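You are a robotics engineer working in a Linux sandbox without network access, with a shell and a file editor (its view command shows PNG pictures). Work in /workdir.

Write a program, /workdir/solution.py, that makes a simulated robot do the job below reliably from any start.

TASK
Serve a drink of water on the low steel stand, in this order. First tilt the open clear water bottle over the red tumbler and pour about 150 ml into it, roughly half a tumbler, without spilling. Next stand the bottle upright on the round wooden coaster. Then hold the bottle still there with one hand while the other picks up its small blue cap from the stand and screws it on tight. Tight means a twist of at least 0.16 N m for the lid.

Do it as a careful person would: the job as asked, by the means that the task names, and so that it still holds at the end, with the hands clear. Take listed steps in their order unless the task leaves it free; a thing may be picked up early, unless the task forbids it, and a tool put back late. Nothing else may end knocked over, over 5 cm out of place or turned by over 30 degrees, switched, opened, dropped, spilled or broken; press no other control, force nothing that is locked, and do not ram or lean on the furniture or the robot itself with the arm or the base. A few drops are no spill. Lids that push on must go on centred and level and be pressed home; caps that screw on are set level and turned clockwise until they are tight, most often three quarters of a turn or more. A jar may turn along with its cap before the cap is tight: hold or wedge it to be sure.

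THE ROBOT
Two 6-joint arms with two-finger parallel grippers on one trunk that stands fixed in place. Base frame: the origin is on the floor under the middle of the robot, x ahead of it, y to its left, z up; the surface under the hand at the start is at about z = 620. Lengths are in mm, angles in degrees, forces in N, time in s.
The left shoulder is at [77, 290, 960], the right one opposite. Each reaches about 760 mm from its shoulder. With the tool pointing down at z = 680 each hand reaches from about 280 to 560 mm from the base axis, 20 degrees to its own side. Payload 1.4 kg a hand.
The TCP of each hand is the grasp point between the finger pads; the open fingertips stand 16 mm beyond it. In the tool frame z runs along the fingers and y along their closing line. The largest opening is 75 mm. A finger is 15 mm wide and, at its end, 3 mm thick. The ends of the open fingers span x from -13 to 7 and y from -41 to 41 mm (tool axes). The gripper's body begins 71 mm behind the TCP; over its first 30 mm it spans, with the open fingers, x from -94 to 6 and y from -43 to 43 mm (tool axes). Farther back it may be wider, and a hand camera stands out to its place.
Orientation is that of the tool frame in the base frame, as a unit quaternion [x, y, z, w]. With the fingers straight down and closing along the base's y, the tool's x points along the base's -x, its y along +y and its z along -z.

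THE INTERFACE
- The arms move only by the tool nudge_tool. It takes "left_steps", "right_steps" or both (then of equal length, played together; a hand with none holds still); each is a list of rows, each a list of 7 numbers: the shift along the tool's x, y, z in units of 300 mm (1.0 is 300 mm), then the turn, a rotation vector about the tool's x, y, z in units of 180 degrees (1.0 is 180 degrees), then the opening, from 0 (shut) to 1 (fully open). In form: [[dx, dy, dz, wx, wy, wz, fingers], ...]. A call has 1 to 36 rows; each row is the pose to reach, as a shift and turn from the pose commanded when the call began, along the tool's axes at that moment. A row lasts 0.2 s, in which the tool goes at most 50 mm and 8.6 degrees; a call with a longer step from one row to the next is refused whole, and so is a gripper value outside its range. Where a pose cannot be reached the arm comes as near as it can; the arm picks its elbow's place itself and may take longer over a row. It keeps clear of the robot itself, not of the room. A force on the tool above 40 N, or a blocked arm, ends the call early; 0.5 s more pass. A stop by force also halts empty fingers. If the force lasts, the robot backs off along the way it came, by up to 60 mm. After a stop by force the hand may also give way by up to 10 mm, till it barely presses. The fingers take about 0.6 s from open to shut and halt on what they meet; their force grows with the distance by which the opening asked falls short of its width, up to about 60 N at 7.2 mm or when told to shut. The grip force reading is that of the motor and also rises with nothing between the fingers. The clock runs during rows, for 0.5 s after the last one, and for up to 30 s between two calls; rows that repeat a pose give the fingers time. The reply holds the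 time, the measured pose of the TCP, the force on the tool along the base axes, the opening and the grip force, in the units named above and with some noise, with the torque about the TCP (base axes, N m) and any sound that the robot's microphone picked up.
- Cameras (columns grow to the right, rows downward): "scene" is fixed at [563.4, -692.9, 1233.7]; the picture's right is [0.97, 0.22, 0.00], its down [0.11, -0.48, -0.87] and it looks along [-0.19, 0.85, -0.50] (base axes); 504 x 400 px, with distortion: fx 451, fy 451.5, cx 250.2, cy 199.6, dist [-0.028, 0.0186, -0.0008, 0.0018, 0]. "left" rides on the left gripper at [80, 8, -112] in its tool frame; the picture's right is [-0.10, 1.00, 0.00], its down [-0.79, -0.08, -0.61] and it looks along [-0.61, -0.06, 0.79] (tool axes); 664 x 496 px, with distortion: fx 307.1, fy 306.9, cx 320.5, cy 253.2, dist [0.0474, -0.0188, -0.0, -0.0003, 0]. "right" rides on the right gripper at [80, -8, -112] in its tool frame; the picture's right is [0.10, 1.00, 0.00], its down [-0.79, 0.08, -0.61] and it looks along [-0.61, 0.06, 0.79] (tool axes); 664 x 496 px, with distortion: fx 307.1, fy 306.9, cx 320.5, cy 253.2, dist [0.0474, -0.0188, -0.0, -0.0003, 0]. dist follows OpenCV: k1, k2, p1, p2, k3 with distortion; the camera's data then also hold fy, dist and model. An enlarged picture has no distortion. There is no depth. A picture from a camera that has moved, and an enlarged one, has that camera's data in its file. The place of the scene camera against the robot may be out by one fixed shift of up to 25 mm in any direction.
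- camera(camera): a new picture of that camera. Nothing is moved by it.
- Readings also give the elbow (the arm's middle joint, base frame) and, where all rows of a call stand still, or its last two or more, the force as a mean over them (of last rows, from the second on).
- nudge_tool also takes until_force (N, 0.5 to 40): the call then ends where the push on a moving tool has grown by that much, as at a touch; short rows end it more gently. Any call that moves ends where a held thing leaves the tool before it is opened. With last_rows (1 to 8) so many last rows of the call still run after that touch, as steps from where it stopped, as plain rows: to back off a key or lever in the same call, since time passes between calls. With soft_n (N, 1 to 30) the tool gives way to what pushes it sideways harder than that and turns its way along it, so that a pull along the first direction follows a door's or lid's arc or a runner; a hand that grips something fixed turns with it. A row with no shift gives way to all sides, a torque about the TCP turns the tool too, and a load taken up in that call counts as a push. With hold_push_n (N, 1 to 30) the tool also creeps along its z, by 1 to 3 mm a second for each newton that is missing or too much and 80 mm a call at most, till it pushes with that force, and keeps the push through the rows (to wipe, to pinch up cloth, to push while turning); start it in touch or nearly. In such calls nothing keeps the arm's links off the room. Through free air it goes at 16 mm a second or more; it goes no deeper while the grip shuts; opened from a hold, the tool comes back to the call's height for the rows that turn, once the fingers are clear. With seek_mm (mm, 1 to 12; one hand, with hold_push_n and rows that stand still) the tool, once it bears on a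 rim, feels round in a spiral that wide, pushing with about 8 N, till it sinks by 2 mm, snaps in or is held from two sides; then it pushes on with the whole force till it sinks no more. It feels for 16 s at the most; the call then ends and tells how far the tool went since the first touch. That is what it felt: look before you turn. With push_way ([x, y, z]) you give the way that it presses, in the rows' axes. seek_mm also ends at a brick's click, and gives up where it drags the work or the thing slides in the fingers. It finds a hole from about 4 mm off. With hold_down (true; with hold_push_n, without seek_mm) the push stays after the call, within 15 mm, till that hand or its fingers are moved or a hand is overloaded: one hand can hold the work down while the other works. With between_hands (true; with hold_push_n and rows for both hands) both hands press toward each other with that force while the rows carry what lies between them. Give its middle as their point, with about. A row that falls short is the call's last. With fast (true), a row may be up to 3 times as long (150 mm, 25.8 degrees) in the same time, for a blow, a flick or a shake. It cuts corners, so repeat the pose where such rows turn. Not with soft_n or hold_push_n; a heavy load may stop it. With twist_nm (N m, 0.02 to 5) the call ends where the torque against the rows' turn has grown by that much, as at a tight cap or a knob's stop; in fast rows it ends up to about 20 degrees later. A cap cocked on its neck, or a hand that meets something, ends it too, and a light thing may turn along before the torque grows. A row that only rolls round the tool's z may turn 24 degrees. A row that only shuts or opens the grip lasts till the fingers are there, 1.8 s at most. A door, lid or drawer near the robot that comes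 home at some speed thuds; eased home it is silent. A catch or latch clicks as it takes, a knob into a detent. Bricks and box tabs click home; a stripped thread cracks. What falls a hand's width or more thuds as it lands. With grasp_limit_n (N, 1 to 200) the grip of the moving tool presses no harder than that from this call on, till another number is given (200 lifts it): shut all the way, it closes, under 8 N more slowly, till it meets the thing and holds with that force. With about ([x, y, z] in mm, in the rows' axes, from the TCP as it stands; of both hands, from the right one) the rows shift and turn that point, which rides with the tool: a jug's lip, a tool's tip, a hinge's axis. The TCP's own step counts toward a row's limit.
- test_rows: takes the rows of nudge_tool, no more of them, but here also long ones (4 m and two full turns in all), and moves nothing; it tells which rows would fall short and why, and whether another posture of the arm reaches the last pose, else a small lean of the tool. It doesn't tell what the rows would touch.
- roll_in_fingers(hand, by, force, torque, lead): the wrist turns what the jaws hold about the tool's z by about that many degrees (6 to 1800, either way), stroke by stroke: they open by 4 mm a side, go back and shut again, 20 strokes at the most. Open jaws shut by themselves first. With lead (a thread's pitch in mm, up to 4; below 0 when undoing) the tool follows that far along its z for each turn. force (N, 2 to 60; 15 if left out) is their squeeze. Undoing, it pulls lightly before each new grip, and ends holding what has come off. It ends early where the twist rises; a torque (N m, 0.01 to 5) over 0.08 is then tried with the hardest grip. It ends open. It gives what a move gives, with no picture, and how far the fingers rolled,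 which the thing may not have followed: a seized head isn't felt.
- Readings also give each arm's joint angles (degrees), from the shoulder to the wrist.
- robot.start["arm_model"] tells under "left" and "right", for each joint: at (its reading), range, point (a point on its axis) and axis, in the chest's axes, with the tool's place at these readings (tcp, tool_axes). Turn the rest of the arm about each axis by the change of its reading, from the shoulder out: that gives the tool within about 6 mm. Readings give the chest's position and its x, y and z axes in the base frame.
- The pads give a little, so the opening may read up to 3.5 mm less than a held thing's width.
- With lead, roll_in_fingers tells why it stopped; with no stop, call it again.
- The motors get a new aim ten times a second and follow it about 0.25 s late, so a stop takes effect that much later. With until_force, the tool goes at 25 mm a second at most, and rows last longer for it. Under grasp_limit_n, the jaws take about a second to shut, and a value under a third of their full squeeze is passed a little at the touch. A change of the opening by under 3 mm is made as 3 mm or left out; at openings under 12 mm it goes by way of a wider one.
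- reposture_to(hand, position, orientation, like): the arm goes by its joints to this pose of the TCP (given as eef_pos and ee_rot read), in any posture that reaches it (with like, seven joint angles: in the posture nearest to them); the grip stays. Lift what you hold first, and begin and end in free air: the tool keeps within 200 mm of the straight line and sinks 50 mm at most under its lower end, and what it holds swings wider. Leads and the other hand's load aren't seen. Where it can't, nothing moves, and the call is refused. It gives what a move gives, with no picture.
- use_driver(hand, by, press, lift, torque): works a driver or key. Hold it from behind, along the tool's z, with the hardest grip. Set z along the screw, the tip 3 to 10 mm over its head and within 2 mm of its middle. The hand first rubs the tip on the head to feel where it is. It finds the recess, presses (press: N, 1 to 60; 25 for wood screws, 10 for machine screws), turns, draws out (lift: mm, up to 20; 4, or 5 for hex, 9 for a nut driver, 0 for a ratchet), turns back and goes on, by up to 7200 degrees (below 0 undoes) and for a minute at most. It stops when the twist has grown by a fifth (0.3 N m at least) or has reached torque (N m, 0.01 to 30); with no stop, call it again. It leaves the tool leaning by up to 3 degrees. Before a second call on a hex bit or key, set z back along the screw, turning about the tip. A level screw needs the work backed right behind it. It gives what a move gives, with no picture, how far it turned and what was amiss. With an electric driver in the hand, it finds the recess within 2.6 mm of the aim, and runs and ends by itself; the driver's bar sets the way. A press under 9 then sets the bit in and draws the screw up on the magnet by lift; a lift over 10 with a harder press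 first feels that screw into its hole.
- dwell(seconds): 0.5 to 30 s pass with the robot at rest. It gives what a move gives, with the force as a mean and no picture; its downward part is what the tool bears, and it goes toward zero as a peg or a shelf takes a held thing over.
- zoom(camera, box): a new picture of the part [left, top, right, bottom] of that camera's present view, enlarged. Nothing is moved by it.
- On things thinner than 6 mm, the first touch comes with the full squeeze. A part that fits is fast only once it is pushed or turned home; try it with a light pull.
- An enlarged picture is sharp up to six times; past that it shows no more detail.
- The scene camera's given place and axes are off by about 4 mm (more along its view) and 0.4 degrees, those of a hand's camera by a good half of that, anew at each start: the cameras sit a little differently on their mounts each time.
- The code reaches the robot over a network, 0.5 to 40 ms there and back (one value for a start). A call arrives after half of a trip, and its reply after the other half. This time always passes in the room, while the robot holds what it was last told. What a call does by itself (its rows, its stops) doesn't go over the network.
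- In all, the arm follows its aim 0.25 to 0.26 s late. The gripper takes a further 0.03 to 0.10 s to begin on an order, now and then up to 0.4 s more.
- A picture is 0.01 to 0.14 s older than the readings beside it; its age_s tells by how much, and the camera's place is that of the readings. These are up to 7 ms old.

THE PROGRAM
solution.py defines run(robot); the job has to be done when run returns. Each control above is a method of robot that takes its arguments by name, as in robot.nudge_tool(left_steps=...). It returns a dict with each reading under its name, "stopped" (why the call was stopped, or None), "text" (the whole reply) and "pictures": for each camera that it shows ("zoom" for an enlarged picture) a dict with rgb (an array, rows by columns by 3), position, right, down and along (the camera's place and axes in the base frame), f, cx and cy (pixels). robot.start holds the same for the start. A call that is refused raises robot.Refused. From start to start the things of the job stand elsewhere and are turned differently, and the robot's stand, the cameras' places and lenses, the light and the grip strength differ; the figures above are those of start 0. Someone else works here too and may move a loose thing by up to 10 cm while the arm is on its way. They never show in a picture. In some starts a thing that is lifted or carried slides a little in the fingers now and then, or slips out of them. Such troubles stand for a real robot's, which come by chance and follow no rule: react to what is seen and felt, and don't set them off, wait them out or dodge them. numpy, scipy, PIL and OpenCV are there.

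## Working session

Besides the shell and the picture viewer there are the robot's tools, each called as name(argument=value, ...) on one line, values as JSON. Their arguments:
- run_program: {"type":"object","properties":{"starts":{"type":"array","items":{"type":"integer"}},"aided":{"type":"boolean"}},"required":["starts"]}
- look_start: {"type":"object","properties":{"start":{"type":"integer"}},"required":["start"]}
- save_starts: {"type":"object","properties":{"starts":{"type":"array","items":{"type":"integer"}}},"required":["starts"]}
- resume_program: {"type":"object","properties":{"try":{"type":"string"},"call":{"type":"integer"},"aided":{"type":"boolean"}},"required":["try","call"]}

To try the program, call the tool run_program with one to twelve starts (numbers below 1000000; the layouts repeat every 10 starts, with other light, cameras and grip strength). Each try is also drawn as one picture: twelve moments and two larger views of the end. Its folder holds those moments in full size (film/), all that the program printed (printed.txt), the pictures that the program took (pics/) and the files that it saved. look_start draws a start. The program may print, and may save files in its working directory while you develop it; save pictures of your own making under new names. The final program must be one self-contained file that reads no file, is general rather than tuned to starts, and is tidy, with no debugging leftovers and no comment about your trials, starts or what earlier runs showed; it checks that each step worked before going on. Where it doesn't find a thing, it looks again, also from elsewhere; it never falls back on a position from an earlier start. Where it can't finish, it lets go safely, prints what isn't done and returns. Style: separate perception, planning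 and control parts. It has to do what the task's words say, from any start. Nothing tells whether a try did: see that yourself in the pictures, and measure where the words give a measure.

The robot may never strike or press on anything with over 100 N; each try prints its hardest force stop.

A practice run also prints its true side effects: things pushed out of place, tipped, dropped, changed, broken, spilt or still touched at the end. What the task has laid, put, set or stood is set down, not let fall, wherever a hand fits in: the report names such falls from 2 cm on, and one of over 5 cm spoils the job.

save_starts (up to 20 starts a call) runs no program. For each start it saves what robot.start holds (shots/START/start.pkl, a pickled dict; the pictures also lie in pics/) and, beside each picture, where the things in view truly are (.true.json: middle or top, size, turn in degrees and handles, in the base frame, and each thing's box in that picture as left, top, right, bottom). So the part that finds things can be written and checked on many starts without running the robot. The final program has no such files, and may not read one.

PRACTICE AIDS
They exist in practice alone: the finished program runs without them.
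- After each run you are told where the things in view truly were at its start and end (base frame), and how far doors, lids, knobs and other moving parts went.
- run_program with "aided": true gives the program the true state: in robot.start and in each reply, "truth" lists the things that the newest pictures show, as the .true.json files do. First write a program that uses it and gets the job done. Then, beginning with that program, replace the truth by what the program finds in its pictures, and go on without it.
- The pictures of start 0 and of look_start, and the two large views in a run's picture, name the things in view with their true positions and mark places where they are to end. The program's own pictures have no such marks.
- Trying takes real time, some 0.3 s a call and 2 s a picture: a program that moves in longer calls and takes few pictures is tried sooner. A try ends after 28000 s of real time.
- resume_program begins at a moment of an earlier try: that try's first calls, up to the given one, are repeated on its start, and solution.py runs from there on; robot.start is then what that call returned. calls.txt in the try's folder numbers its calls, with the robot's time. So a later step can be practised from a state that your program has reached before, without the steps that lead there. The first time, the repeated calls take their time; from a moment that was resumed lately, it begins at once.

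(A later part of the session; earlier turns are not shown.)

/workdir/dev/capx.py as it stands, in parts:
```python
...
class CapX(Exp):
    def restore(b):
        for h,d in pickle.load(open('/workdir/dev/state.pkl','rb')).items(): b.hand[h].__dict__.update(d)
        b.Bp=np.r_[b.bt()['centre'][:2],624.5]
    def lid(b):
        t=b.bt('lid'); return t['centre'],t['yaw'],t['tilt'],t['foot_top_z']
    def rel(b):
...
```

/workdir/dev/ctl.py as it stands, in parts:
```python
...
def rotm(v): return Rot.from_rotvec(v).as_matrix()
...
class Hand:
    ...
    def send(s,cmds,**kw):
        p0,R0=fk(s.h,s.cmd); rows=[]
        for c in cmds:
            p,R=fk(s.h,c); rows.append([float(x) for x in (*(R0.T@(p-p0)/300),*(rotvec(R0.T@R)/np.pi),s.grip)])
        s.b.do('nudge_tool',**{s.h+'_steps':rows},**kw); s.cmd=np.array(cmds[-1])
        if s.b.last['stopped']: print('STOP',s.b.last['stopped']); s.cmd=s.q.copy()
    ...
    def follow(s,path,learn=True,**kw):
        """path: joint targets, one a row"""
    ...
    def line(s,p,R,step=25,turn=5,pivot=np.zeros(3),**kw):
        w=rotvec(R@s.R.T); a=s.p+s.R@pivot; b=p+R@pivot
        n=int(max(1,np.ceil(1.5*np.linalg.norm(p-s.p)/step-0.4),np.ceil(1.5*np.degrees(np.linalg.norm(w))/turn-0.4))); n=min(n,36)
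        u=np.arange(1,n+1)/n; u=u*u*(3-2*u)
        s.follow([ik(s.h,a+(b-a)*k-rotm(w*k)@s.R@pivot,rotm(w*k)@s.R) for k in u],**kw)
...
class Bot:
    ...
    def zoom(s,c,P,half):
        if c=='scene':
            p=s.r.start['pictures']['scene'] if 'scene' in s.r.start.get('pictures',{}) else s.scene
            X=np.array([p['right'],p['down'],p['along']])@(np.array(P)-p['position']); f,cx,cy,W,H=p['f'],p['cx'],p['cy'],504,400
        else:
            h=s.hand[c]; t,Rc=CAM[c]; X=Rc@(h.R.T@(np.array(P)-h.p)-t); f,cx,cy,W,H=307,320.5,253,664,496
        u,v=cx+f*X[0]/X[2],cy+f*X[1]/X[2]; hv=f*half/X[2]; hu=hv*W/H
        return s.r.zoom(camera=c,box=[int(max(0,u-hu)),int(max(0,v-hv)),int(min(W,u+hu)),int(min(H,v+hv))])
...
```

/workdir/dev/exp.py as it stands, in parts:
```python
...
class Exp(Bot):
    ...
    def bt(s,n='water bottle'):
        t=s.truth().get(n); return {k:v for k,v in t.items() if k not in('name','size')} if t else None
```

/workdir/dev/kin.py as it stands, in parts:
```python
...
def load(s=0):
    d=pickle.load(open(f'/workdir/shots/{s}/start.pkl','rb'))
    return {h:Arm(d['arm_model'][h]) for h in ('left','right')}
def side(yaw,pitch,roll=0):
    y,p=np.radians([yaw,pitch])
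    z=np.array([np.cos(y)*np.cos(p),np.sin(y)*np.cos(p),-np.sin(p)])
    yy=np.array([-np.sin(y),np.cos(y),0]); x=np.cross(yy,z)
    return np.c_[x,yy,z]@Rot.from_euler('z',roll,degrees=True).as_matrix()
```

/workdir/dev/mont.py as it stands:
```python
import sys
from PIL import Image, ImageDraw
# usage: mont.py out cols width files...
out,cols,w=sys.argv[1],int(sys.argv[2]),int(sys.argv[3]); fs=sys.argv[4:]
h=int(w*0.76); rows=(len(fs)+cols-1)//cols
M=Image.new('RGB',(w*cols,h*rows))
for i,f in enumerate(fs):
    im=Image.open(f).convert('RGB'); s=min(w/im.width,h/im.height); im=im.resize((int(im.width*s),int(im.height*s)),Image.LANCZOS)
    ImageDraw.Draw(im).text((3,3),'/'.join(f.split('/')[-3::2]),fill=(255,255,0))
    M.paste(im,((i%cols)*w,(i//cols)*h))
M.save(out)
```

```bash
cd /workdir; cat > solution.py <<'E'
import sys; sys.path.insert(0,'/workdir/dev')
from capx import *
def run(robot):
    b=CapX(robot); L,Rt=b.L,b.Rt; b.restore(); np.set_printoptions(precision=2)
    Rt.go(Rt.p+[0,0,25],Rt.R,tries=1); c0=Rt.cmd.copy(); q0=Rt.q.copy(); log=[]
    for k in [0]*4+list(range(1,21))+[20]*4+list(range(19,-21,-1))+list(range(-19,1)):
        Rt.send([c0+0.06*k]); log.append(np.r_[0.06*k,Rt.q-q0,Rt.p,np.array(b.last['right_joint angles'])])
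    np.save('ramp.npy',log)
E
```

```text
(no output)
```

resume_program(try="016_start10", call=49, aided=true)

```text
start 10: the program ran to its end; ended at 115 s after 89 calls; force stops 0; side effects: water bottle is still touched; water bottle/cap is still touched; picture: runs/022_start10/film.png
truly, at the start (base frame, mm): water bottle middle [407.0, 92.0, 726.0], turned -17.0 degrees; tumbler middle [622.0, 100.0, 678.0], turned -149.0 degrees; coaster middle [440.0, -56.0, 622.0], turned -19.0 degrees; lid middle [500.0, -220.0, 626.0], turned 0.0 degrees
truly, at the end (base frame, mm): water bottle middle [442.0, -55.0, 731.0], turned -27.0 degrees; tumbler middle [622.0, 100.0, 678.0], turned -149.0 degrees; coaster middle [440.0, -57.0, 622.0], turned -19.0 degrees; lid middle [440.0, -54.0, 893.0], turned 40.0 degrees
 right errs [1.0] bias [-0.02 -0.16 -0.27  0.09 -0.06 -0.1 ] t 50.4
```

```bash
cd /workdir; D=$(ls -d runs/* | tail -1); python3 -c "
import numpy as np
np.set_printoptions(precision=2,suppress=True,linewidth=200,threshold=9999)
a=np.load('$D/ramp.npy'); print(np.c_[a[:,:7],a[:,7:10]-a[0,7:10]])"
```

```text
[[  0.    -0.03   0.    -0.    -0.    -0.09  -0.     0.     0.     0.  ]
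 [  0.    -0.02   0.02  -0.05   0.04  -0.09  -0.     0.04   0.12   0.1 ]
 [  0.    -0.03   0.03  -0.05   0.03  -0.09  -0.     0.12   0.11   0.11]
 [  0.    -0.02   0.02  -0.06   0.02  -0.09  -0.     0.12   0.21   0.2 ]
 [  0.06   0.02   0.01  -0.07   0.02  -0.01   0.     0.14   0.29   0.3 ]
 [  0.12   0.02  -0.03  -0.06   0.21  -0.1    0.    -0.59   0.17   0.24]
 [  0.18   0.03  -0.03  -0.06   0.21  -0.11   0.    -0.69   0.27   0.23]
 [  0.24   0.07  -0.02   0.01   0.28  -0.28  -0.    -1.73   0.58  -0.36]
 [  0.3    0.34  -0.03   0.01   0.29   0.19   0.    -2.11   1.25  -0.46]
 [  0.36   0.41  -0.03   0.02   0.29   0.2   -0.    -2.41   1.67  -0.46]
 [  0.42   0.42  -0.01   0.     0.37   0.2   -0.    -2.64   1.55  -0.74]
 [  0.48   0.42  -0.03   0.16   0.42   0.19   0.    -3.58   1.08  -1.57]
 [  0.54   0.42  -0.08   0.22   0.41   0.19   0.    -3.78   0.98  -1.59]
 [  0.6    0.43  -0.05   0.18   0.66   0.19   0.1   -4.53   0.65  -2.06]
 [  0.66   0.5   -0.06   0.32   0.7    0.2    0.2   -5.7    0.68  -2.88]
 [  0.72   0.75  -0.03   0.3    0.98   0.52   0.19  -7.04   1.08  -3.56]
 [  0.78   0.71  -0.03   0.31   1.08   0.4    0.2   -7.52   0.86  -3.86]
 [  0.84   0.71  -0.03   0.31   1.08   0.4    0.2   -7.52   0.86  -3.86]
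 [  0.9    0.76  -0.01   0.33   1.69   0.42   0.19  -9.73  -0.12  -5.15]
 [  0.96   0.77  -0.     0.32   1.68   0.42   0.19  -9.74  -0.02  -5.14]
 [  1.02   0.82  -0.01   0.4    1.56   0.4    0.3  -10.04   0.44  -5.34]
 [  1.08   0.93  -0.03   0.49   1.77   0.69   0.7  -11.33  -0.05  -6.16]
 [  1.14   0.93  -0.05   0.53   1.7    0.69   0.7  -11.29  -0.03  -6.17]
 [  1.2    1.05  -0.04   0.74   1.61   0.72   0.79 -12.51   0.31  -7.27]
 [  1.2    1.05  -0.03   0.74   1.6    0.72   0.79 -12.52   0.3   -7.36]
 [  1.2    1.05  -0.03   0.75   1.61   0.72   0.8  -12.61   0.31  -7.37]
 [  1.2    1.05  -0.02   0.75   1.61   0.72   0.79 -12.61   0.3   -7.46]
 [  1.2    1.04   0.01   0.73   1.62   0.72   0.8  -12.58   0.23  -7.61]
 [  1.14   1.05  -0.03   0.75   1.61   0.72   0.79 -12.61   0.21  -7.46]
 [  1.08   1.03  -0.01   0.73   1.63   0.69   0.7  -12.55   0.19  -7.51]
 [  1.02   0.99  -0.     0.73   1.62   0.7    0.7  -12.27  -0.09  -7.51]
 [  0.96   0.95  -0.04   0.61   1.68   0.69   0.7  -11.71  -0.06  -6.66]
 [  0.9    0.8    0.05   0.61   1.19   0.6    0.7   -9.71   0.08  -6.37]
 [  0.84   0.99   0.06   0.62   1.2    0.71   0.7  -10.41   0.98  -6.57]
 [  0.78   0.94   0.01   0.49   1.39   0.69   0.7  -10.19   0.76  -5.8 ]
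 [  0.72   0.86  -0.02   0.51   1.18   0.58   0.4   -9.21   0.73  -5.25]
 [  0.66   0.82  -0.03   0.5    1.17   0.6    0.4   -8.93   0.45  -5.15]
 [  0.6    0.88  -0.03   0.36   1.25   0.61   0.39  -8.76   1.06  -4.45]
 [  0.54   0.76  -0.05   0.37   0.86   0.42   0.39  -7.25   1.47  -3.57]
 [  0.48   0.8    0.02   0.3    0.89   0.5    0.4   -7.2    1.68  -3.79]
 [  0.42   0.76  -0.02   0.2    0.87   0.42   0.39  -6.55   1.97  -2.85]
 [  0.36   0.72  -0.03   0.14   0.8    0.4    0.4   -5.9    2.07  -2.26]
 [  0.3    0.72  -0.02   0.13   0.79   0.4    0.4   -5.81   2.06  -2.26]
 [  0.24   0.67  -0.05   0.04   0.82   0.31   0.4   -5.4    2.2   -1.57]
 [  0.18   0.66  -0.01  -0.     0.47   0.32  -0.01  -3.76   2.67  -0.94]
 [  0.12   0.6   -0.01  -0.01   0.46   0.31  -0.    -3.45   2.35  -0.84]
 [  0.06   0.58  -0.02  -0.03   0.45   0.31  -0.01  -3.26   2.26  -0.65]
 [  0.     0.43  -0.08  -0.38   0.61   0.19   0.1   -1.68   2.38   1.61]
 [ -0.06   0.37  -0.06  -0.42   0.67   0.12  -0.01  -1.44   2.08   1.63]
 [ -0.12   0.44  -0.11  -0.41   0.46   0.19  -0.    -0.94   2.73   2.35]
 [ -0.18   0.39  -0.28  -0.4    0.09  -0.2   -0.3    0.1    3.98   4.41]
 [ -0.24   0.19  -0.27  -0.42   0.08  -0.19  -0.3    1.08   2.68   4.42]
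 [ -0.3    0.19  -0.42  -0.4   -0.03  -0.19  -0.3    1.46   2.96   5.65]
 [ -0.36   0.2   -0.41  -0.44   0.01  -0.2   -0.3    1.5    3.08   5.75]
 [ -0.42   0.2   -0.43  -0.69   0.08  -0.19  -0.3    2.47   3.57   7.24]
 [ -0.48   0.09  -0.44  -0.82   0.07  -0.19  -0.3    3.56   3.26   8.14]
 [ -0.54  -0.    -0.45  -1.12   0.17  -0.3   -0.4    4.97   3.46   9.93]
 [ -0.6   -0.22  -0.55  -1.11  -0.02  -0.69  -0.5    5.97   3.27  11.13]
 [ -0.66  -0.32  -0.66  -1.09  -0.21  -0.79  -0.6    6.89   3.09  12.22]
 [ -0.72  -0.33  -0.64  -1.1   -0.22  -0.79  -0.6    6.97   3.08  12.14]
 [ -0.78  -0.44  -0.64  -1.21  -0.13  -0.78  -0.61   7.66   2.48  12.64]
 [ -0.84  -0.43  -0.67  -1.18  -0.2   -0.89  -0.9    7.8    2.7   12.92]
 [ -0.9   -0.43  -0.72  -1.2   -0.2   -0.89  -0.9    7.91   2.8   13.39]
 [ -0.96  -0.67  -0.84  -1.3   -0.32  -1.21  -0.9    9.38   2.45  15.33]
 [ -1.02  -0.7   -0.85  -1.37  -0.29  -1.2   -0.9    9.71   2.38  15.72]
 [ -1.08  -0.67  -0.89  -1.59  -0.3   -1.11  -0.9   10.82   2.97  17.4 ]
 [ -1.14  -0.69  -0.89  -1.79  -0.29  -1.1   -0.9   11.82   3.29  18.6 ]
 [ -1.2   -0.88  -0.91  -1.87  -0.31  -1.4   -1.3   12.78   2.76  19.35]
 [ -1.14  -0.88  -0.96  -1.88  -0.3   -1.41  -1.4   12.91   2.77  19.82]
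 [ -1.08  -0.86  -0.99  -1.88  -0.32  -1.41  -1.3   12.87   2.94  20.06]
 [ -1.02  -0.83  -0.98  -1.87  -0.32  -1.38  -1.41  12.76   3.07  19.97]
 [ -0.96  -0.78  -1.01  -1.74  -0.48  -1.4   -1.4   12.51   3.38  19.75]
 [ -0.9   -0.58  -0.97  -1.55  -0.57  -0.91  -1.3   11.74   3.29  18.21]
 [ -0.84  -0.68  -1.01  -1.49  -0.62  -1.    -1.3   11.97   2.75  18.35]
 [ -0.78  -0.63  -1.02  -1.38  -0.61  -0.98  -1.3   11.27   2.78  17.74]
 [ -0.72  -0.62  -1.01  -1.38  -0.32  -0.99  -1.3   10.27   2.37  17.05]
 [ -0.66  -0.6   -1.04  -1.34  -0.38  -1.    -1.3   10.22   2.49  17.13]
 [ -0.6   -0.51  -1.06  -1.28  -0.4   -0.69  -0.9    9.89   2.49  16.82]
 [ -0.54  -0.54  -1.01  -1.37  -0.1   -0.78  -0.91   9.27   2.19  16.45]
 [ -0.48  -0.5   -1.07  -1.17  -0.19  -0.8   -0.8    8.42   2.19  15.81]
 [ -0.42  -0.37  -1.02  -0.8   -0.33  -0.71  -0.8    6.67   2.14  13.44]
 [ -0.36  -0.37  -1.04  -0.8   -0.32  -0.71  -0.8    6.68   2.15  13.54]
 [ -0.3   -0.25  -1.06  -0.67  -0.29  -0.72  -0.79   5.43   2.57  12.82]
 [ -0.24  -0.27  -1.03  -0.55  -0.29  -0.71  -0.8    5.01   2.07  11.93]
 [ -0.18  -0.27  -1.    -0.59   0.41  -0.71  -0.8    2.92   0.88  10.5 ]
 [ -0.12  -0.14  -0.96  -0.58   0.37  -0.71  -0.8    2.36   1.82  10.18]
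 [ -0.06  -0.13  -0.95  -0.58   0.36  -0.72  -0.8    2.35   1.91  10.19]
 [  0.     0.09  -0.97  -0.48   0.3   -0.1   -0.5    2.     1.89   9.61]]
```

```bash
cd /workdir; cat > solution.py <<'E'
import sys; sys.path.insert(0,'/workdir/dev')
from capx import *
def run(robot):
    b=CapX(robot); L,Rt=b.L,b.Rt; b.restore()
    R=Rt.R.copy(); F=side(50,0); f,s=F[:,2],F[:,1]
    for h in (8,):
        d,piv=b.rel(); Rt.go(Rt.p-d+[0,0,h],R,tol=1)
    d,piv=b.rel(); c0=Rt.p-d+Rt.R@piv-[0,0,2.2]; Rt.com=piv
    def pose(c,t):
        Rn=rotm(-s*np.radians(t))@R; return c-Rn@piv,Rn
    def at(): return F[:,[2,1]].T@(Rt.p+Rt.R@piv-c0)
    def z(): return (Rt.p+Rt.R@piv-c0)[2]
    def st(): return f'{at()} {z():.1f} {b.lid()[0]} {b.lid()[2]}'
    for ef,es in ((0,0),(-1.5,1.5),(1.5,-1.5),(0,2.5),(0,-2.5),(0,0)):
        e=f*ef+s*es; Rt.load=0
        Rt.go(*pose(c0+e-f*3+[0,0,5],6),pivot=piv,tries=2); print('trial',ef,es,st())
        Rt.line(*pose(c0+e-f*3+[0,0,-2],6),pivot=piv,learn=False,step=3); print('  down',st()); Rt.load=-2
        for k in (-3,0,3,6,9):
            Rt.line(*pose(c0+e+f*k+[0,0,-2],6),pivot=piv,learn=False); print('  ',k,st())
            if z()<-2.5: break
        for t in (3,0,0):
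            c=Rt.p+Rt.R@piv; Rt.line(*pose(c-[0,0,1]+f*2,t),pivot=piv,learn=False); print('  level',t,st())
        Rt.load=0; c=Rt.p+Rt.R@piv; Rt.line(*pose(c+[0,0,15],0),pivot=piv,learn=False,step=5); print('  up',st(),Rt.F,b.bt()['centre'])
E
```

```text
(no output)
```

resume_program(try="016_start10", call=49, aided=true)

```text
start 10: the program ran to its end; ended at 111 s after 74 calls; force stops 0; side effects: water bottle is still touched; water bottle/cap is still touched; picture: runs/023_start10/film.png
truly, at the start (base frame, mm): water bottle middle [407.0, 92.0, 726.0], turned -17.0 degrees; tumbler middle [622.0, 100.0, 678.0], turned -149.0 degrees; coaster middle [440.0, -56.0, 622.0], turned -19.0 degrees; lid middle [500.0, -220.0, 626.0], turned 0.0 degrees
truly, at the end (base frame, mm): water bottle middle [444.0, -52.0, 732.0], turned -29.0 degrees; tumbler middle [622.0, 100.0, 678.0], turned -149.0 degrees; coaster middle [443.0, -56.0, 622.0], turned -20.0 degrees; lid middle [443.0, -54.0, 859.0], turned 38.0 degrees
0, -55.0, 732.0]
 right errs [0.7] bias [-0.  -0.1  0.1 -0.4 -0.1  0. ] t 73.3
trial 1.5 -1.5 [-1.6 -2. ] 4.6 [441.0, -58.0, 850.0] 6
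  down [-0.4 -0.4] 0.0 [442.0, -58.0, 846.0] 7
   -3 [-2.2 -2.2] -1.3 [441.0, -58.0, 845.0] 6
   0 [-1.4 -0. ] -1.5 [441.0, -58.0, 845.0] 6
   3 [-0.5  0.2] -1.5 [441.0, -57.0, 845.0] 6
   6 [1.6 0.6] -1.2 [442.0, -56.0, 845.0] 6
   9 [4.1 1.1] -1.6 [444.0, -53.0, 845.0] 6
  level 3 [4.3 1.3] -1.3 [444.0, -53.0, 845.0] 4
  level 0 [4.7 1.7] -1.0 [444.0, -52.0, 845.0] 1
  level 0 [4.9 1.8] -1.0 [444.0, -52.0, 845.0] 1
  up [4.9 2.1] 13.1 [444.0, -51.0, 858.0] 1 [ 0.2 -0.7 -1.6] [442.0, -53.0, 732.0]
 right errs [0.7] bias [ 0.  -0.2  0.  -0.2 -0.   0.1] t 82.7
trial 0 2.5 [-2.8  2.3] 4.3 [437.0, -56.0, 849.0] 6
  down [-3.3  2.5] -1.3 [437.0, -57.0, 845.0] 6
   -3 [-3.7  2.3] -1.7 [437.0, -57.0, 845.0] 6
   0 [-2.9  3.6] -1.7 [437.0, -57.0, 845.0] 6
   3 [0.3 1.8] -2.2 [440.0, -55.0, 844.0] 6
   6 [1.9 2.8] -2.2 [441.0, -54.0, 844.0] 6
   9 [3.4 3. ] -2.7 [442.0, -53.0, 843.0] 6
  level 3 [3. 3.] -7.5 [442.0, -53.0, 838.0] 0
  level 0 [3.8 2.6] -7.4 [443.0, -52.0, 838.0] 1
  level 0 [4.1 2.7] -7.4 [443.0, -52.0, 838.0] 1
  up [5.2 1.8] 7.9 [444.0, -51.0, 853.0] 0 [-0.1  0.  -1.8] [442.0, -53.0, 732.0]
 right errs [0.6] bias [-0.1 -0.1 -0.1 -0.2 -0.1  0. ] t 92.2
trial 0 -2.5 [-3.3 -2. ] 5.0 [440.0, -59.0, 850.0] 5
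  down [-2.6 -2.4] -1.4 [441.0, -59.0, 845.0] 6
   -3 [-2.9 -2.1] -1.8 [440.0, -59.0, 845.0] 6
   0 [-2.1 -0.8] -1.8 [441.0, -59.0, 844.0] 5
   3 [-1.4 -0.5] -1.8 [441.0, -58.0, 844.0] 5
   6 [ 0.3 -0.2] -1.7 [442.0, -57.0, 845.0] 5
   9 [2.4 0.1] -1.6 [443.0, -55.0, 845.0] 5
  level 3 [2.3 0.4] -1.2 [443.0, -55.0, 845.0] 3
  level 0 [3.3 0.3] -0.7 [445.0, -54.0, 845.0] 1
  level 0 [ 4. -0.] -0.7 [445.0, -53.0, 845.0] 1
  up [ 4.4 -0.8] 13.3 [446.0, -53.0, 858.0] 1 [ 0.4  0.9 -2.8] [443.0, -52.0, 732.0]
 right errs [1.8, 1.1] bias [-0.  -0.4  0.5 -0.7 -0.   0.1] t 102.6
trial 0 0 [-2.4  0.8] 4.6 [439.0, -58.0, 850.0] 5
  down [-3.6 -2. ] 0.3 [440.0, -59.0, 846.0] 6
   -3 [-3.7  0.7] -1.9 [439.0, -59.0, 844.0] 6
   0 [-3.4  0.8] -1.9 [439.0, -59.0, 844.0] 5
   3 [-2.8  1. ] -2.0 [439.0, -59.0, 844.0] 5
   6 [-0.6  1. ] -1.8 [441.0, -57.0, 844.0] 5
   9 [1.5 1.1] -1.8 [442.0, -55.0, 845.0] 5
  level 3 [1.3 1.2] -1.3 [442.0, -55.0, 845.0] 3
  level 0 [2.1 0.7] -0.7 [443.0, -54.0, 845.0] 0
  level 0 [2.9 0.5] -0.6 [444.0, -53.0, 845.0] 0
  up [2.3 0.6] 14.2 [443.0, -54.0, 859.0] 1 [-0.3 -0.6 -5.1] [444.0, -52.0, 732.0]
```

```bash
cd /workdir; D=$(ls -d runs/* | tail -1); grep -v errs $D/printed.txt | head -28 | cut -c1-200
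```

```text
  rel [-0.1  0.5] d [-4.2 -1.8 12.1] ([438.0, -57.0, 858.0], 39.0, 1, [851.0, 865.0]) [442.0, -55.0, 732.0] -27.0
  rel [-0.2  0.2] d [0.8 1.9 7.2] ([442.0, -54.0, 854.0], 39.0, 1, [847.0, 861.0]) [442.0, -55.0, 732.0] -27.0
trial 0 0 [-2.4  0.8] 6.3 [439.0, -58.0, 852.0] 5
  down [-3.4 -0.1] -1.5 [438.0, -58.0, 844.0] 5
   -3 [-3.5  0.7] -2.0 [438.0, -58.0, 844.0] 5
   0 [-2.5  1.7] -2.0 [438.0, -58.0, 844.0] 5
   3 [-1.3  1.5] -1.8 [440.0, -57.0, 844.0] 5
   6 [0.3 1.1] -1.8 [441.0, -56.0, 844.0] 4
   9 [2.8 1. ] -2.4 [443.0, -55.0, 844.0] 4
  level 3 [2.9 0.8] -2.0 [443.0, -54.0, 844.0] 3
  level 0 [2.4 1.3] -7.5 [443.0, -54.0, 838.0] 0
  level 0 [2.8 1.3] -7.7 [443.0, -54.0, 838.0] 0
  up [3.3 0.9] 8.1 [444.0, -54.0, 853.0] 1 [ 1.5 -0.1 -1.8] [441.0, -55.0, 732.0]
trial -1.5 1.5 [-5.6  1.1] 4.3 [436.0, -59.0, 849.0] 6
  down [-3.7  1. ] -1.3 [438.0, -59.0, 845.0] 7
   -3 [-4.7  0.9] -2.3 [437.0, -59.0, 844.0] 7
   0 [-4.2  2.2] -2.4 [437.0, -59.0, 844.0] 6
   3 [-2.3  2. ] -2.3 [439.0, -58.0, 844.0] 6
   6 [-0.7  2. ] -2.2 [440.0, -57.0, 844.0] 6
   9 [1.4 2.2] -2.6 [441.0, -55.0, 843.0] 6
  level 3 [1.5 2. ] -2.4 [441.0, -54.0, 844.0] 4
  level 0 [1.4 2.3] -7.4 [442.0, -54.0, 838.0] 0
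  level 0 [1.6 2. ] -7.5 [442.0, -54.0, 838.0] 0
  up [2.8 1.3] 6.4 [443.0, -54.0, 851.0] 1 [ 0.1 -1.  -2. ] [441.0, -55.0, 732.0]
trial 1.5 -1.5 [-1.6 -2. ] 4.6 [441.0, -58.0, 850.0] 6
  down [-0.4 -0.4] 0.0 [442.0, -58.0, 846.0] 7
   -3 [-2.2 -2.2] -1.3 [441.0, -58.0, 845.0] 6
   0 [-1.4 -0. ] -1.5 [441.0, -58.0, 845.0] 6
```

```bash
cd /workdir; cat > solution.py <<'E'
import sys; sys.path.insert(0,'/workdir/dev')
from capx import *
def run(robot):
    b=CapX(robot); L,Rt=b.L,b.Rt; b.restore()
    R=Rt.R.copy(); F=side(50,0); f,s=F[:,2],F[:,1]; up=np.array([0,0,1.])
    d,piv=b.rel(); Rt.go(Rt.p-d+[0,0,8],R,tol=1)
    def pose(c,t):
        Rn=rotm(-s*np.radians(t))@R; return c-Rn@piv,Rn
    def at(): return F[:,[2,1]].T@(Rt.p+Rt.R@piv-c0)
    def z(): return (Rt.p+Rt.R@piv-c0)[2]
    def st(): return f'{at()} {z():.1f} {b.lid()[0]} {b.lid()[2]}'
    def path(P): Rt.follow([ik('right',*pose(c,t)) for c,t in P],learn=False)
    for ef,es in ((0,0),(-1.5,1.5),(1.5,-1.5),(0,2.5),(0,-2.5),(0,0),(-1.5,-1.5),(1,1)):
        d,piv=b.rel(); c0=Rt.p-d+Rt.R@piv-[0,0,2.9]; Rt.com=piv
        c=c0+f*ef+s*es; Rt.load=0; T=7
        Rt.go(*pose(c-f*3+up*5,T),pivot=piv,tries=2); print('trial',ef,es,st())
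        Rt.line(*pose(c-f*3-up*2,T),pivot=piv,learn=False,step=3); print('  down',st()); Rt.load=-1.5
        n=np.arange(36); path([(c-up*2+f*np.interp(i,[0,16],[-3,5])+s*4*np.sin(i*np.pi/4)*min(1,(35-i)/12),T) for i in n]); print('  wig',st())
        n=np.arange(24); path([(c-up*3+f*np.interp(i,[0,16,23],[5,5,2])+s*2*np.sin(i*np.pi/4)*min(1,(23-i)/8),np.interp(i,[0,14],[T,0])) for i in n]); print('  lev',st())
        Rt.load=0; c=Rt.p+Rt.R@piv; Rt.line(*pose(c+[0,0,15],0),pivot=piv,learn=False,step=5); print('  up',st(),b.bt()['centre'])
E
```

```text
(no output)
```

resume_program(try="016_start10", call=49, aided=true)

```text
start 10: the program ran to its end; ended at 190 s after 56 calls; force stops 0; side effects: water bottle is still touched; water bottle/cap is still touched; picture: runs/024_start10/film.png
truly, at the start (base frame, mm): water bottle middle [407.0, 92.0, 726.0], turned -17.0 degrees; tumbler middle [622.0, 100.0, 678.0], turned -149.0 degrees; coaster middle [440.0, -56.0, 622.0], turned -19.0 degrees; lid middle [500.0, -220.0, 626.0], turned 0.0 degrees
truly, at the end (base frame, mm): water bottle middle [439.0, -56.0, 732.0], turned -32.0 degrees; tumbler middle [622.0, 100.0, 678.0], turned -149.0 degrees; coaster middle [445.0, -58.0, 622.0], turned -20.0 degrees; lid middle [439.0, -55.0, 852.0], turned 39.0 degrees
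ght errs [0.6] bias [-0.  -0.2 -0.  -0.1 -0.   0. ] t 88.9
trial 1.5 -1.5 [-1.  -1.8] 5.2 [441.0, -58.0, 849.0] 7
  down [-0.8 -1.5] 0.1 [441.0, -58.0, 845.0] 7
  wig [ 4.4 -0.2] -0.5 [444.0, -53.0, 844.0] 7
  lev [ 3.8 -1.3] -4.7 [444.0, -53.0, 838.0] 1
  up [ 5.4 -0.7] 11.7 [445.0, -53.0, 854.0] 0 [442.0, -54.0, 732.0]
  rel [ 0.8 -0.1] d [4.2 3.3 6.9] ([445.0, -53.0, 854.0], 39.0, 0, [848.0, 861.0]) [442.0, -54.0, 732.0] -30.0
 right errs [0.9] bias [ 0.  -0.4  0.3 -0.5  0.   0. ] t 105.9
trial 0 2.5 [-2.4  2. ] 5.1 [437.0, -56.0, 850.0] 7
  down [-2.4  2.7] -0.1 [437.0, -56.0, 846.0] 7
  wig [1.9 1.4] -2.8 [441.0, -55.0, 843.0] 7
  lev [1.4 1.3] -6.6 [442.0, -54.0, 838.0] 0
  up [ 0.7 -0.4] 9.4 [441.0, -55.0, 854.0] 1 [438.0, -56.0, 732.0]
  rel [ 1.3 -0.7] d [4.6 4.1 6.2] ([441.0, -55.0, 854.0], 39.0, 1, [847.0, 861.0]) [438.0, -56.0, 732.0] -32.0
 right errs [0.8] bias [ 0.  -0.4  0.3 -0.4 -0.   0.1] t 122.9
trial 0 -2.5 [-2.9 -2.9] 4.3 [436.0, -63.0, 850.0] 8
  down [-4.4 -2.4] -1.1 [435.0, -64.0, 845.0] 8
  wig [ 0.4 -0.6] -2.2 [437.0, -60.0, 844.0] 7
  lev [ 2.7 -2.3] -0.7 [441.0, -57.0, 845.0] 1
  up [ 1.5 -1.5] 13.7 [439.0, -59.0, 859.0] 1 [439.0, -55.0, 732.0]
  rel [ 1.6 -0.5] d [ 1.6 -0.9 10.4] ([439.0, -59.0, 859.0], 39.0, 1, [852.0, 865.0]) [439.0, -55.0, 732.0] -32.0
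 right errs [0.9] bias [-0.  -0.3  0.3 -0.5 -0.1  0. ] t 139.8
trial 0 0 [-3.6  0.4] 5.4 [434.0, -60.0, 851.0] 8
  down [-5.3  0.3] -2.1 [433.0, -62.0, 844.0] 8
  wig [2.1 0.6] -2.9 [438.0, -57.0, 844.0] 7
  lev [ 2.3 -1.1] -6.9 [440.0, -57.0, 838.0] 1
  up [ 1.7 -1.8] 8.3 [440.0, -57.0, 854.0] 1 [439.0, -56.0, 732.0]
  rel [ 1.4 -0.2] d [2.5 2.8 5.5] ([440.0, -57.0, 854.0], 39.0, 1, [847.0, 861.0]) [439.0, -56.0, 732.0] -32.0
 right errs [0.1] bias [-0.  -0.3  0.2 -0.4 -0.1  0. ] t 156.7
trial -1.5 -1.5 [-4.5 -1.6] 4.9 [435.0, -65.0, 851.0] 8
  down [-3.9 -1.5] -0.1 [435.0, -65.0, 846.0] 8
  wig [0.3 0.6] -2.5 [437.0, -61.0, 844.0] 7
  lev [ 3.  -1.4] -0.9 [440.0, -58.0, 845.0] 2
  up [ 3.  -0.6] 12.7 [440.0, -59.0, 858.0] 1 [440.0, -55.0, 732.0]
  rel [ 1.4 -0.6] d [ 1.5 -1.3  9.9] ([440.0, -59.0, 858.0], 39.0, 1, [851.0, 865.0]) [440.0, -55.0, 732.0] -32.0
 right errs [1.9, 1.0] bias [ 0.  -0.2  0.1 -0.3  0.   0.1] t 174.4
trial 1 1 [-2.7  1.7] 5.0 [435.0, -60.0, 851.0] 8
  down [-2.6  0.8] -1.8 [436.0, -60.0, 844.0] 8
  wig [2.8 0.6] -6.4 [440.0, -56.0, 839.0] 7
  lev [ 2.2 -0.1] -7.0 [440.0, -56.0, 838.0] 1
  up [1.9 0.2] 6.8 [439.0, -55.0, 852.0] 1 [439.0, -56.0, 732.0]
```

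```bash
cd /workdir; D=$(ls -d runs/* | tail -1); grep -v errs $D/printed.txt | head -22 | cut -c1-200
```

```text
  rel [-0.1  0.5] d [-4.2 -1.7 12.1] ([438.0, -57.0, 858.0], 39.0, 1, [851.0, 865.0]) [442.0, -55.0, 732.0] -27.0
  rel [-0.3  0.2] d [-0.7  0.3  7.7] ([441.0, -55.0, 854.0], 39.0, 1, [847.0, 861.0]) [442.0, -55.0, 732.0] -27.0
trial 0 0 [-2.8  1.2] 4.8 [438.0, -57.0, 849.0] 6
  down [-3.4 -0.8] -1.1 [439.0, -58.0, 844.0] 6
  wig [ 0.6 -0.6] -5.8 [442.0, -55.0, 839.0] 5
  lev [ 1.6 -1.8] -5.7 [444.0, -54.0, 838.0] 1
  up [ 2.8 -2.9] 10.6 [445.0, -54.0, 854.0] 0 [442.0, -55.0, 732.0]
  rel [ 0.6 -0.3] d [3.5 1.7 7.8] ([445.0, -54.0, 854.0], 39.0, 0, [848.0, 861.0]) [442.0, -55.0, 732.0] -27.0
trial -1.5 1.5 [-5.7  2.7] 4.9 [436.0, -60.0, 849.0] 7
  down [-3.9  0.2] -0.6 [438.0, -59.0, 844.0] 7
  wig [-0.1  0.9] -5.2 [441.0, -56.0, 839.0] 6
  lev [1.3 0.4] -5.6 [443.0, -54.0, 838.0] 0
  up [ 1.5 -0.7] 10.4 [443.0, -54.0, 854.0] 0 [441.0, -55.0, 732.0]
  rel [ 0.7 -0.2] d [2.4 1.  8.1] ([443.0, -54.0, 854.0], 39.0, 0, [847.0, 861.0]) [441.0, -55.0, 732.0] -29.0
trial 1.5 -1.5 [-1.  -1.8] 5.2 [441.0, -58.0, 849.0] 7
  down [-0.8 -1.5] 0.1 [441.0, -58.0, 845.0] 7
  wig [ 4.4 -0.2] -0.5 [444.0, -53.0, 844.0] 7
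  lev [ 3.8 -1.3] -4.7 [444.0, -53.0, 838.0] 1
  up [ 5.4 -0.7] 11.7 [445.0, -53.0, 854.0] 0 [442.0, -54.0, 732.0]
  rel [ 0.8 -0.1] d [4.2 3.3 6.9] ([445.0, -53.0, 854.0], 39.0, 0, [848.0, 861.0]) [442.0, -54.0, 732.0] -30.0
trial 0 2.5 [-2.4  2. ] 5.1 [437.0, -56.0, 850.0] 7
  down [-2.4  2.7] -0.1 [437.0, -56.0, 846.0] 7
```

```bash
cd /workdir; cat >> dev/capx.py <<'E'
def seat(b):
    L,Rt=b.L,b.Rt
    R=Rt.R.copy(); F=side(50,0); f,s=F[:,2],F[:,1]; up=np.array([0,0,1.])
    p0,R1=L.p.copy(),L.R.copy(); L.com=np.zeros(3)
    for k in (-4,-8): L.load=k; L.line(p0,R1,learn=False)
    print(b.bt(),L.p-p0)
    d,piv=b.rel(); Rt.go(Rt.p-d+[0,0,8],R,tol=1)
    def pose(c,t):
        Rn=rotm(-s*np.radians(t))@R; return c-Rn@piv,Rn
    def z(): return (Rt.p+Rt.R@piv-c0)[2]
    def path(P): Rt.follow([ik('right',*pose(c,t)) for c,t in P],learn=False)
    for _ in range(4):
        d,piv=b.rel(); c=c0=Rt.p-d+Rt.R@piv-[0,0,2.9]; Rt.com=piv; Rt.load=0; T=7
        Rt.go(*pose(c-f*3+up*5,T),pivot=piv,tries=2)
        Rt.line(*pose(c-f*3-up*2,T),pivot=piv,learn=False,step=3); Rt.load=-1.5
        n=np.arange(36); path([(c-up*2+f*np.interp(i,[0,16],[-3,5])+s*4*np.sin(i*np.pi/4)*min(1,(35-i)/12),T) for i in n])
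        n=np.arange(24); path([(c-up*3+f*np.interp(i,[0,16,23],[5,5,2])+s*2*np.sin(i*np.pi/4)*min(1,(23-i)/8),np.interp(i,[0,14],[T,0])) for i in n]); print('  lev',z(),b.lid(),b.bt())
        if z()<-4: return R,piv
        Rt.load=0; c=Rt.p+Rt.R@piv; Rt.line(*pose(c+[0,0,10],0),pivot=piv,learn=False,step=5)
E
cat > solution.py <<'E'
import sys; sys.path.insert(0,'/workdir/dev')
from capx import *
def run(robot):
    b=CapX(robot); L,Rt=b.L,b.Rt; b.restore()
    R,piv=seat(b); c=Rt.p+Rt.R@piv; b.rel()
    def yawed(a,z):
        Rn=rz(np.radians(a))@R; return c-Rn@piv+[0,0,z],Rn
    def at(): return Rt.p+Rt.R@piv-c
    for s in range(10):
        Rt.load=-2; out=[]
        for a in (-10,-20,-30,-40,-50):
            Rt.line(*yawed(a,0),pivot=piv,learn=False); out.append((float(Rt.T[2]),b.lid()[1]))
            if 'sound' in b.last['text']: print(b.last['text'][-200:])
            if Rt.T[2]>0.45: break
        print(s,out,b.lid(),b.bt()['centre'],b.bt()['yaw'],at())
        if Rt.T[2]>0.45: break
        if s==0:
            Rt.load=2; Rt.line(*yawed(a,0),pivot=piv,learn=False); print('pull',at(),b.lid())
        Rt.load=0; Rt.line(*yawed(a,0),pivot=piv,learn=False);  c[2]+=at()[2]; Rt.grip=.53; Rt.send([Rt.cmd]*3)
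        Rt.line(*yawed(0,0),pivot=piv); Rt.go(*yawed(0,0),pivot=piv,tries=2); print('   open',at(),b.lid()); Rt.grip=0; Rt.send([Rt.cmd]*6)
        b.zoom('right',Rt.p+[0,0,-20],42)
    b.zoom('right',Rt.p+[0,0,-20],42)
    pickle.dump(({h:{k:v for k,v in H.__dict__.items() if k!='b'} for h,H in b.hand.items()},c,R,piv,a),open('/workdir/dev/state2.pkl','wb'))
E
```

```text
(no output)
```

resume_program(try="016_start10", call=49, aided=true)

```text
start 10: the program ran to its end; ended at 146 s after 74 calls; force stops 0; side effects: water bottle is still touched; water bottle/cap is still touched; picture: runs/025_start10/film.png
truly, at the start (base frame, mm): water bottle middle [407.0, 92.0, 726.0], turned -17.0 degrees; tumbler middle [622.0, 100.0, 678.0], turned -149.0 degrees; coaster middle [440.0, -56.0, 622.0], turned -19.0 degrees; lid middle [500.0, -220.0, 626.0], turned 0.0 degrees
truly, at the end (base frame, mm): water bottle middle [439.0, -53.0, 732.0], turned -33.0 degrees; tumbler middle [622.0, 100.0, 678.0], turned -149.0 degrees; coaster middle [440.0, -55.0, 622.0], turned -20.0 degrees; lid middle [438.0, -52.0, 835.0], turned 123.0 degrees
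55.0, 731.0], 'yaw': -27.0, 'tilt': 0, 'foot_top_z': [625.0, 838.0]} [ 0.6  2.4 -2.5]
  rel [-0.3  0.5] d [-3.6 -0.5 11.2] ([438.0, -57.0, 858.0], 39.0, 1, [852.0, 865.0]) [442.0, -55.0, 731.0] -27.0
 right errs [0.7] bias [ 0.  -0.  -0.3 -0.3  0.   0. ] t 51.8
  rel [-0.1  0.6] d [-1.8  0.3  9.1] ([440.0, -55.0, 855.0], 40.0, 1, [849.0, 862.0]) [442.0, -55.0, 731.0] -27.0
 right errs [2.3, 0.4] bias [ 0.  -0.1  0.  -0.4 -0.2  0.2] t 53.5
  lev -5.058849237245795 ([444.0, -53.0, 838.0], 40.0, 1, [831.0, 845.0]) {'centre': [443.0, -53.0, 732.0], 'yaw': -28.0, 'tilt': 1, 'foot_top_z': [625.0, 839.0]}
  rel [0.1 0.8] d [ 0.3  0.6 -8.4] ([444.0, -53.0, 838.0], 40.0, 1, [831.0, 845.0]) [443.0, -53.0, 732.0] -28.0
0 [(0.1, 31.0), (0.1, 21.0), (0.11, 11.0), (0.13, 1.0), (0.13, -9.0)] ([443.0, -54.0, 838.0], -9.0, 1, [831.0, 844.0]) [443.0, -54.0, 732.0] -28.0 [-0.3  0.6 -0.1]
pull [0.5 0.4 1. ] ([443.0, -54.0, 838.0], -9.0, 1, [831.0, 844.0])
 right errs [0.3] bias [-0.1 -0.1 -0.2  0.  -0.2  0. ] t 80.6
   open [ 0.4 -0.1  0.1] ([443.0, -54.0, 838.0], -9.0, 0, [831.0, 844.0])
1 [(0.07, -18.0), (0.11, -28.0), (0.07, -37.0), (0.12, -48.0), (0.08, -57.0)] ([442.0, -55.0, 837.0], -57.0, 1, [830.0, 844.0]) [442.0, -54.0, 732.0] -29.0 [0.6 0.8 0.4]
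 right errs [0.7] bias [-0.  -0.1 -0.  -0.  -0.1  0. ] t 94.7
   open [0.4 0.6 0.1] ([442.0, -54.0, 837.0], -58.0, 0, [830.0, 843.0])
2 [(0.06, -66.0), (0.05, -76.0), (0.14, -86.0), (0.07, -96.0), (0.04, -106.0)] ([442.0, -54.0, 836.0], -106.0, 0, [830.0, 843.0]) [442.0, -54.0, 732.0] -29.0 [0.1 1.3 0.4]
 right errs [1.8, 2.2] bias [ 0.  -0.1 -0.1 -0.1 -0.1 -0. ] t 109.6
   open [-1.  -1.8 -1.1] ([442.0, -54.0, 836.0], -106.0, 0, [830.0, 843.0])
3 [(0.11, -116.0), (0.11, -126.0), (0.05, -135.0), (0.07, -145.0), (0.13, -155.0)] ([442.0, -54.0, 836.0], -155.0, 0, [829.0, 842.0]) [442.0, -54.0, 732.0] -29.0 [-2.2  1.5 -1.1]
 right errs [2.6, 1.7] bias [ 0.  -0.2 -0.2 -0.  -0.1 -0.1] t 124.8
   open [-1.3 -0.9 -0.8] ([442.0, -54.0, 836.0], -155.0, 0, [829.0, 842.0])
4 [(0.08, -164.0), (0.11, -174.0), (0.09, 176.0), (0.09, 166.0), (0.11, 156.0)] ([442.0, -54.0, 835.0], 156.0, 0, [829.0, 842.0]) [442.0, -54.0, 731.0] -29.0 [-1.1  2.5  0.1]
 right errs [0.7] bias [-0.  -0.2 -0.2  0.1 -0.2 -0.1] t 138.9
   open [ 0.2 -0.3  0.5] ([442.0, -54.0, 835.0], 156.0, 0, [829.0, 842.0])
5 [(0.17, 147.0), (0.33, 137.0), (0.37, 128.0), (0.75, 123.0)] ([438.0, -52.0, 835.0], 123.0, 1, [829.0, 842.0]) [439.0, -53.0, 732.0] -33.0 [-3.3  2.6  1. ]
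```

```bash
cd /workdir; D=$(ls -d runs/* | tail -1); grep -v errs $D/printed.txt | head -14 | cut -c1-200;  python3 dev/mont.py /tmp/m.png 4 450 $(ls $D/pics/*zoom.png | tail -8)
```

```text
{'centre': [442.0, -55.0, 731.0], 'yaw': -27.0, 'tilt': 0, 'foot_top_z': [625.0, 838.0]} [ 0.6  2.4 -2.5]
  rel [-0.3  0.5] d [-3.6 -0.5 11.2] ([438.0, -57.0, 858.0], 39.0, 1, [852.0, 865.0]) [442.0, -55.0, 731.0] -27.0
  rel [-0.1  0.6] d [-1.8  0.3  9.1] ([440.0, -55.0, 855.0], 40.0, 1, [849.0, 862.0]) [442.0, -55.0, 731.0] -27.0
  lev -5.058849237245795 ([444.0, -53.0, 838.0], 40.0, 1, [831.0, 845.0]) {'centre': [443.0, -53.0, 732.0], 'yaw': -28.0, 'tilt': 1, 'foot_top_z': [625.0, 839.0]}
  rel [0.1 0.8] d [ 0.3  0.6 -8.4] ([444.0, -53.0, 838.0], 40.0, 1, [831.0, 845.0]) [443.0, -53.0, 732.0] -28.0
0 [(0.1, 31.0), (0.1, 21.0), (0.11, 11.0), (0.13, 1.0), (0.13, -9.0)] ([443.0, -54.0, 838.0], -9.0, 1, [831.0, 844.0]) [443.0, -54.0, 732.0] -28.0 [-0.3  0.6 -0.1]
pull [0.5 0.4 1. ] ([443.0, -54.0, 838.0], -9.0, 1, [831.0, 844.0])
   open [ 0.4 -0.1  0.1] ([443.0, -54.0, 838.0], -9.0, 0, [831.0, 844.0])
1 [(0.07, -18.0), (0.11, -28.0), (0.07, -37.0), (0.12, -48.0), (0.08, -57.0)] ([442.0, -55.0, 837.0], -57.0, 1, [830.0, 844.0]) [442.0, -54.0, 732.0] -29.0 [0.6 0.8 0.4]
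   open [0.4 0.6 0.1] ([442.0, -54.0, 837.0], -58.0, 0, [830.0, 843.0])
2 [(0.06, -66.0), (0.05, -76.0), (0.14, -86.0), (0.07, -96.0), (0.04, -106.0)] ([442.0, -54.0, 836.0], -106.0, 0, [830.0, 843.0]) [442.0, -54.0, 732.0] -29.0 [0.1 1.3 0.4]
   open [-1.  -1.8 -1.1] ([442.0, -54.0, 836.0], -106.0, 0, [830.0, 843.0])
3 [(0.11, -116.0), (0.11, -126.0), (0.05, -135.0), (0.07, -145.0), (0.13, -155.0)] ([442.0, -54.0, 836.0], -155.0, 0, [829.0, 842.0]) [442.0, -54.0, 732.0] -29.0 [-2.2  1.5 -1.1]
   open [-1.3 -0.9 -0.8] ([442.0, -54.0, 836.0], -155.0, 0, [829.0, 842.0])
```

View /tmp/m.png

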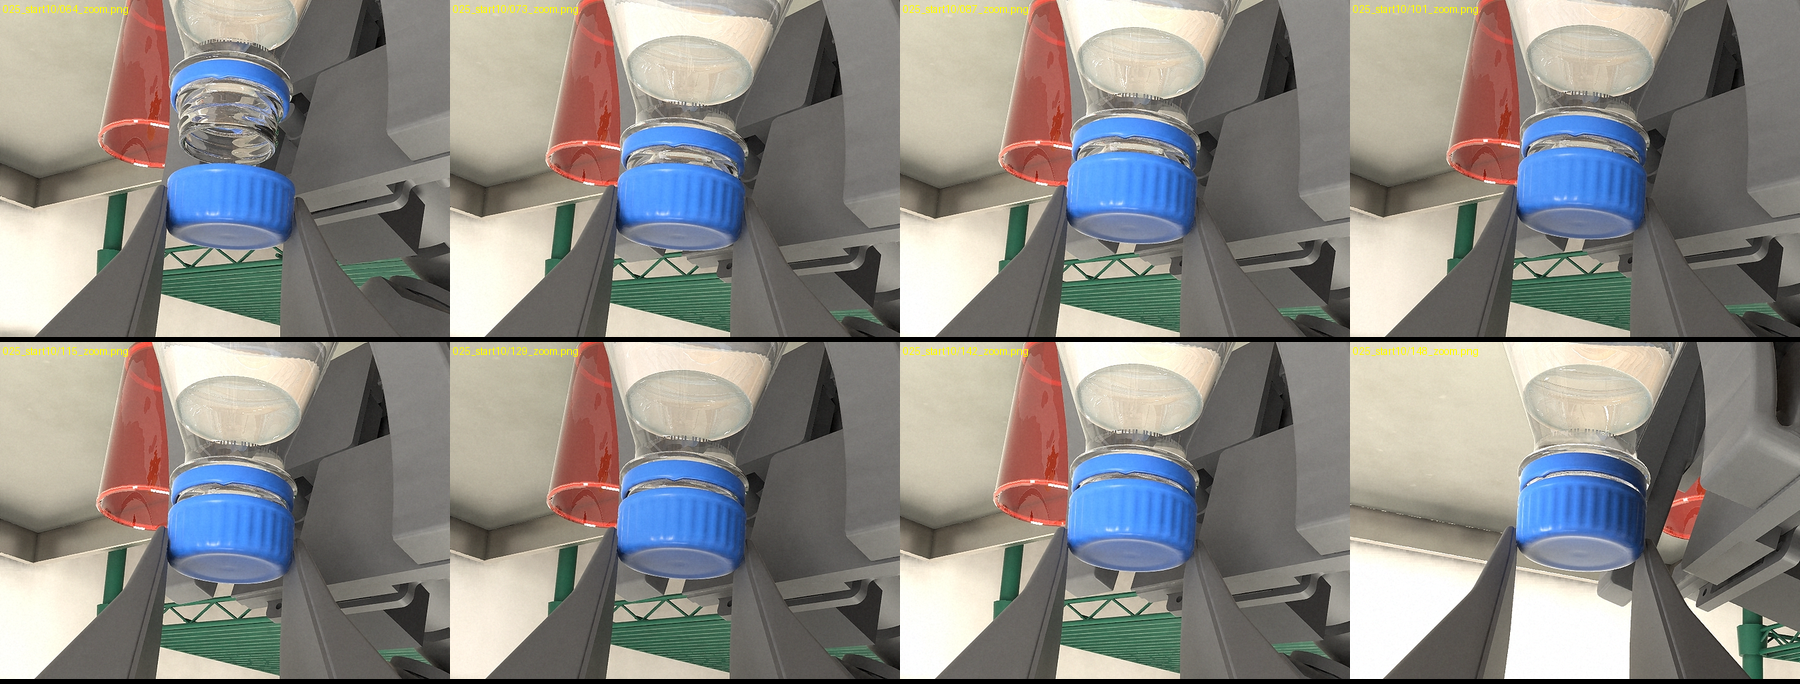

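```bash
cd /workdir; cat > solution.py <<'E'
import sys; sys.path.insert(0,'/workdir/dev')
from capx import *
def run(robot):
    b=CapX(robot); L,Rt=b.L,b.Rt; b.restore()
    st,c,R,piv,a=pickle.load(open('/workdir/dev/state2.pkl','rb'))
    for h,d in st.items(): b.hand[h].__dict__.update(d)
    def yawed(a,z):
        Rn=rz(np.radians(a))@R; return c-Rn@piv+[0,0,z],Rn
    def at(): return Rt.p+Rt.R@piv-c
    Rt.line(*yawed(-32,0),pivot=piv,learn=False); print(Rt.T,b.lid(),b.bt()); b.rel()
    for grip in (10,16,30,60):
        Rt.load=0; Rt.grip=.53; Rt.send([Rt.cmd]*3)
        Rt.line(*yawed(0,0),pivot=piv); Rt.go(*yawed(0,0),pivot=piv,tries=2); print('   open',at(),b.lid(),b.bt()['yaw']); Rt.grip=0; Rt.send([Rt.cmd]*6,grasp_limit_n=grip)
        Rt.load=-1; out=[]
        for a in range(-4,-41,-4):
            Rt.line(*yawed(a,0),pivot=piv,learn=False); out.append((float(Rt.T[2]),int(b.lid()[1]-b.bt()['yaw'])))
            if 'sound' in b.last['text']: print(b.last['text'][-200:])
        print(grip,b.last['right_gripper_force'],out,b.lid(),b.bt()['centre'],b.bt()['yaw'],at())
        Rt.line(*yawed(a+12,0),pivot=piv,learn=False)
E
```

```text
(no output)
```

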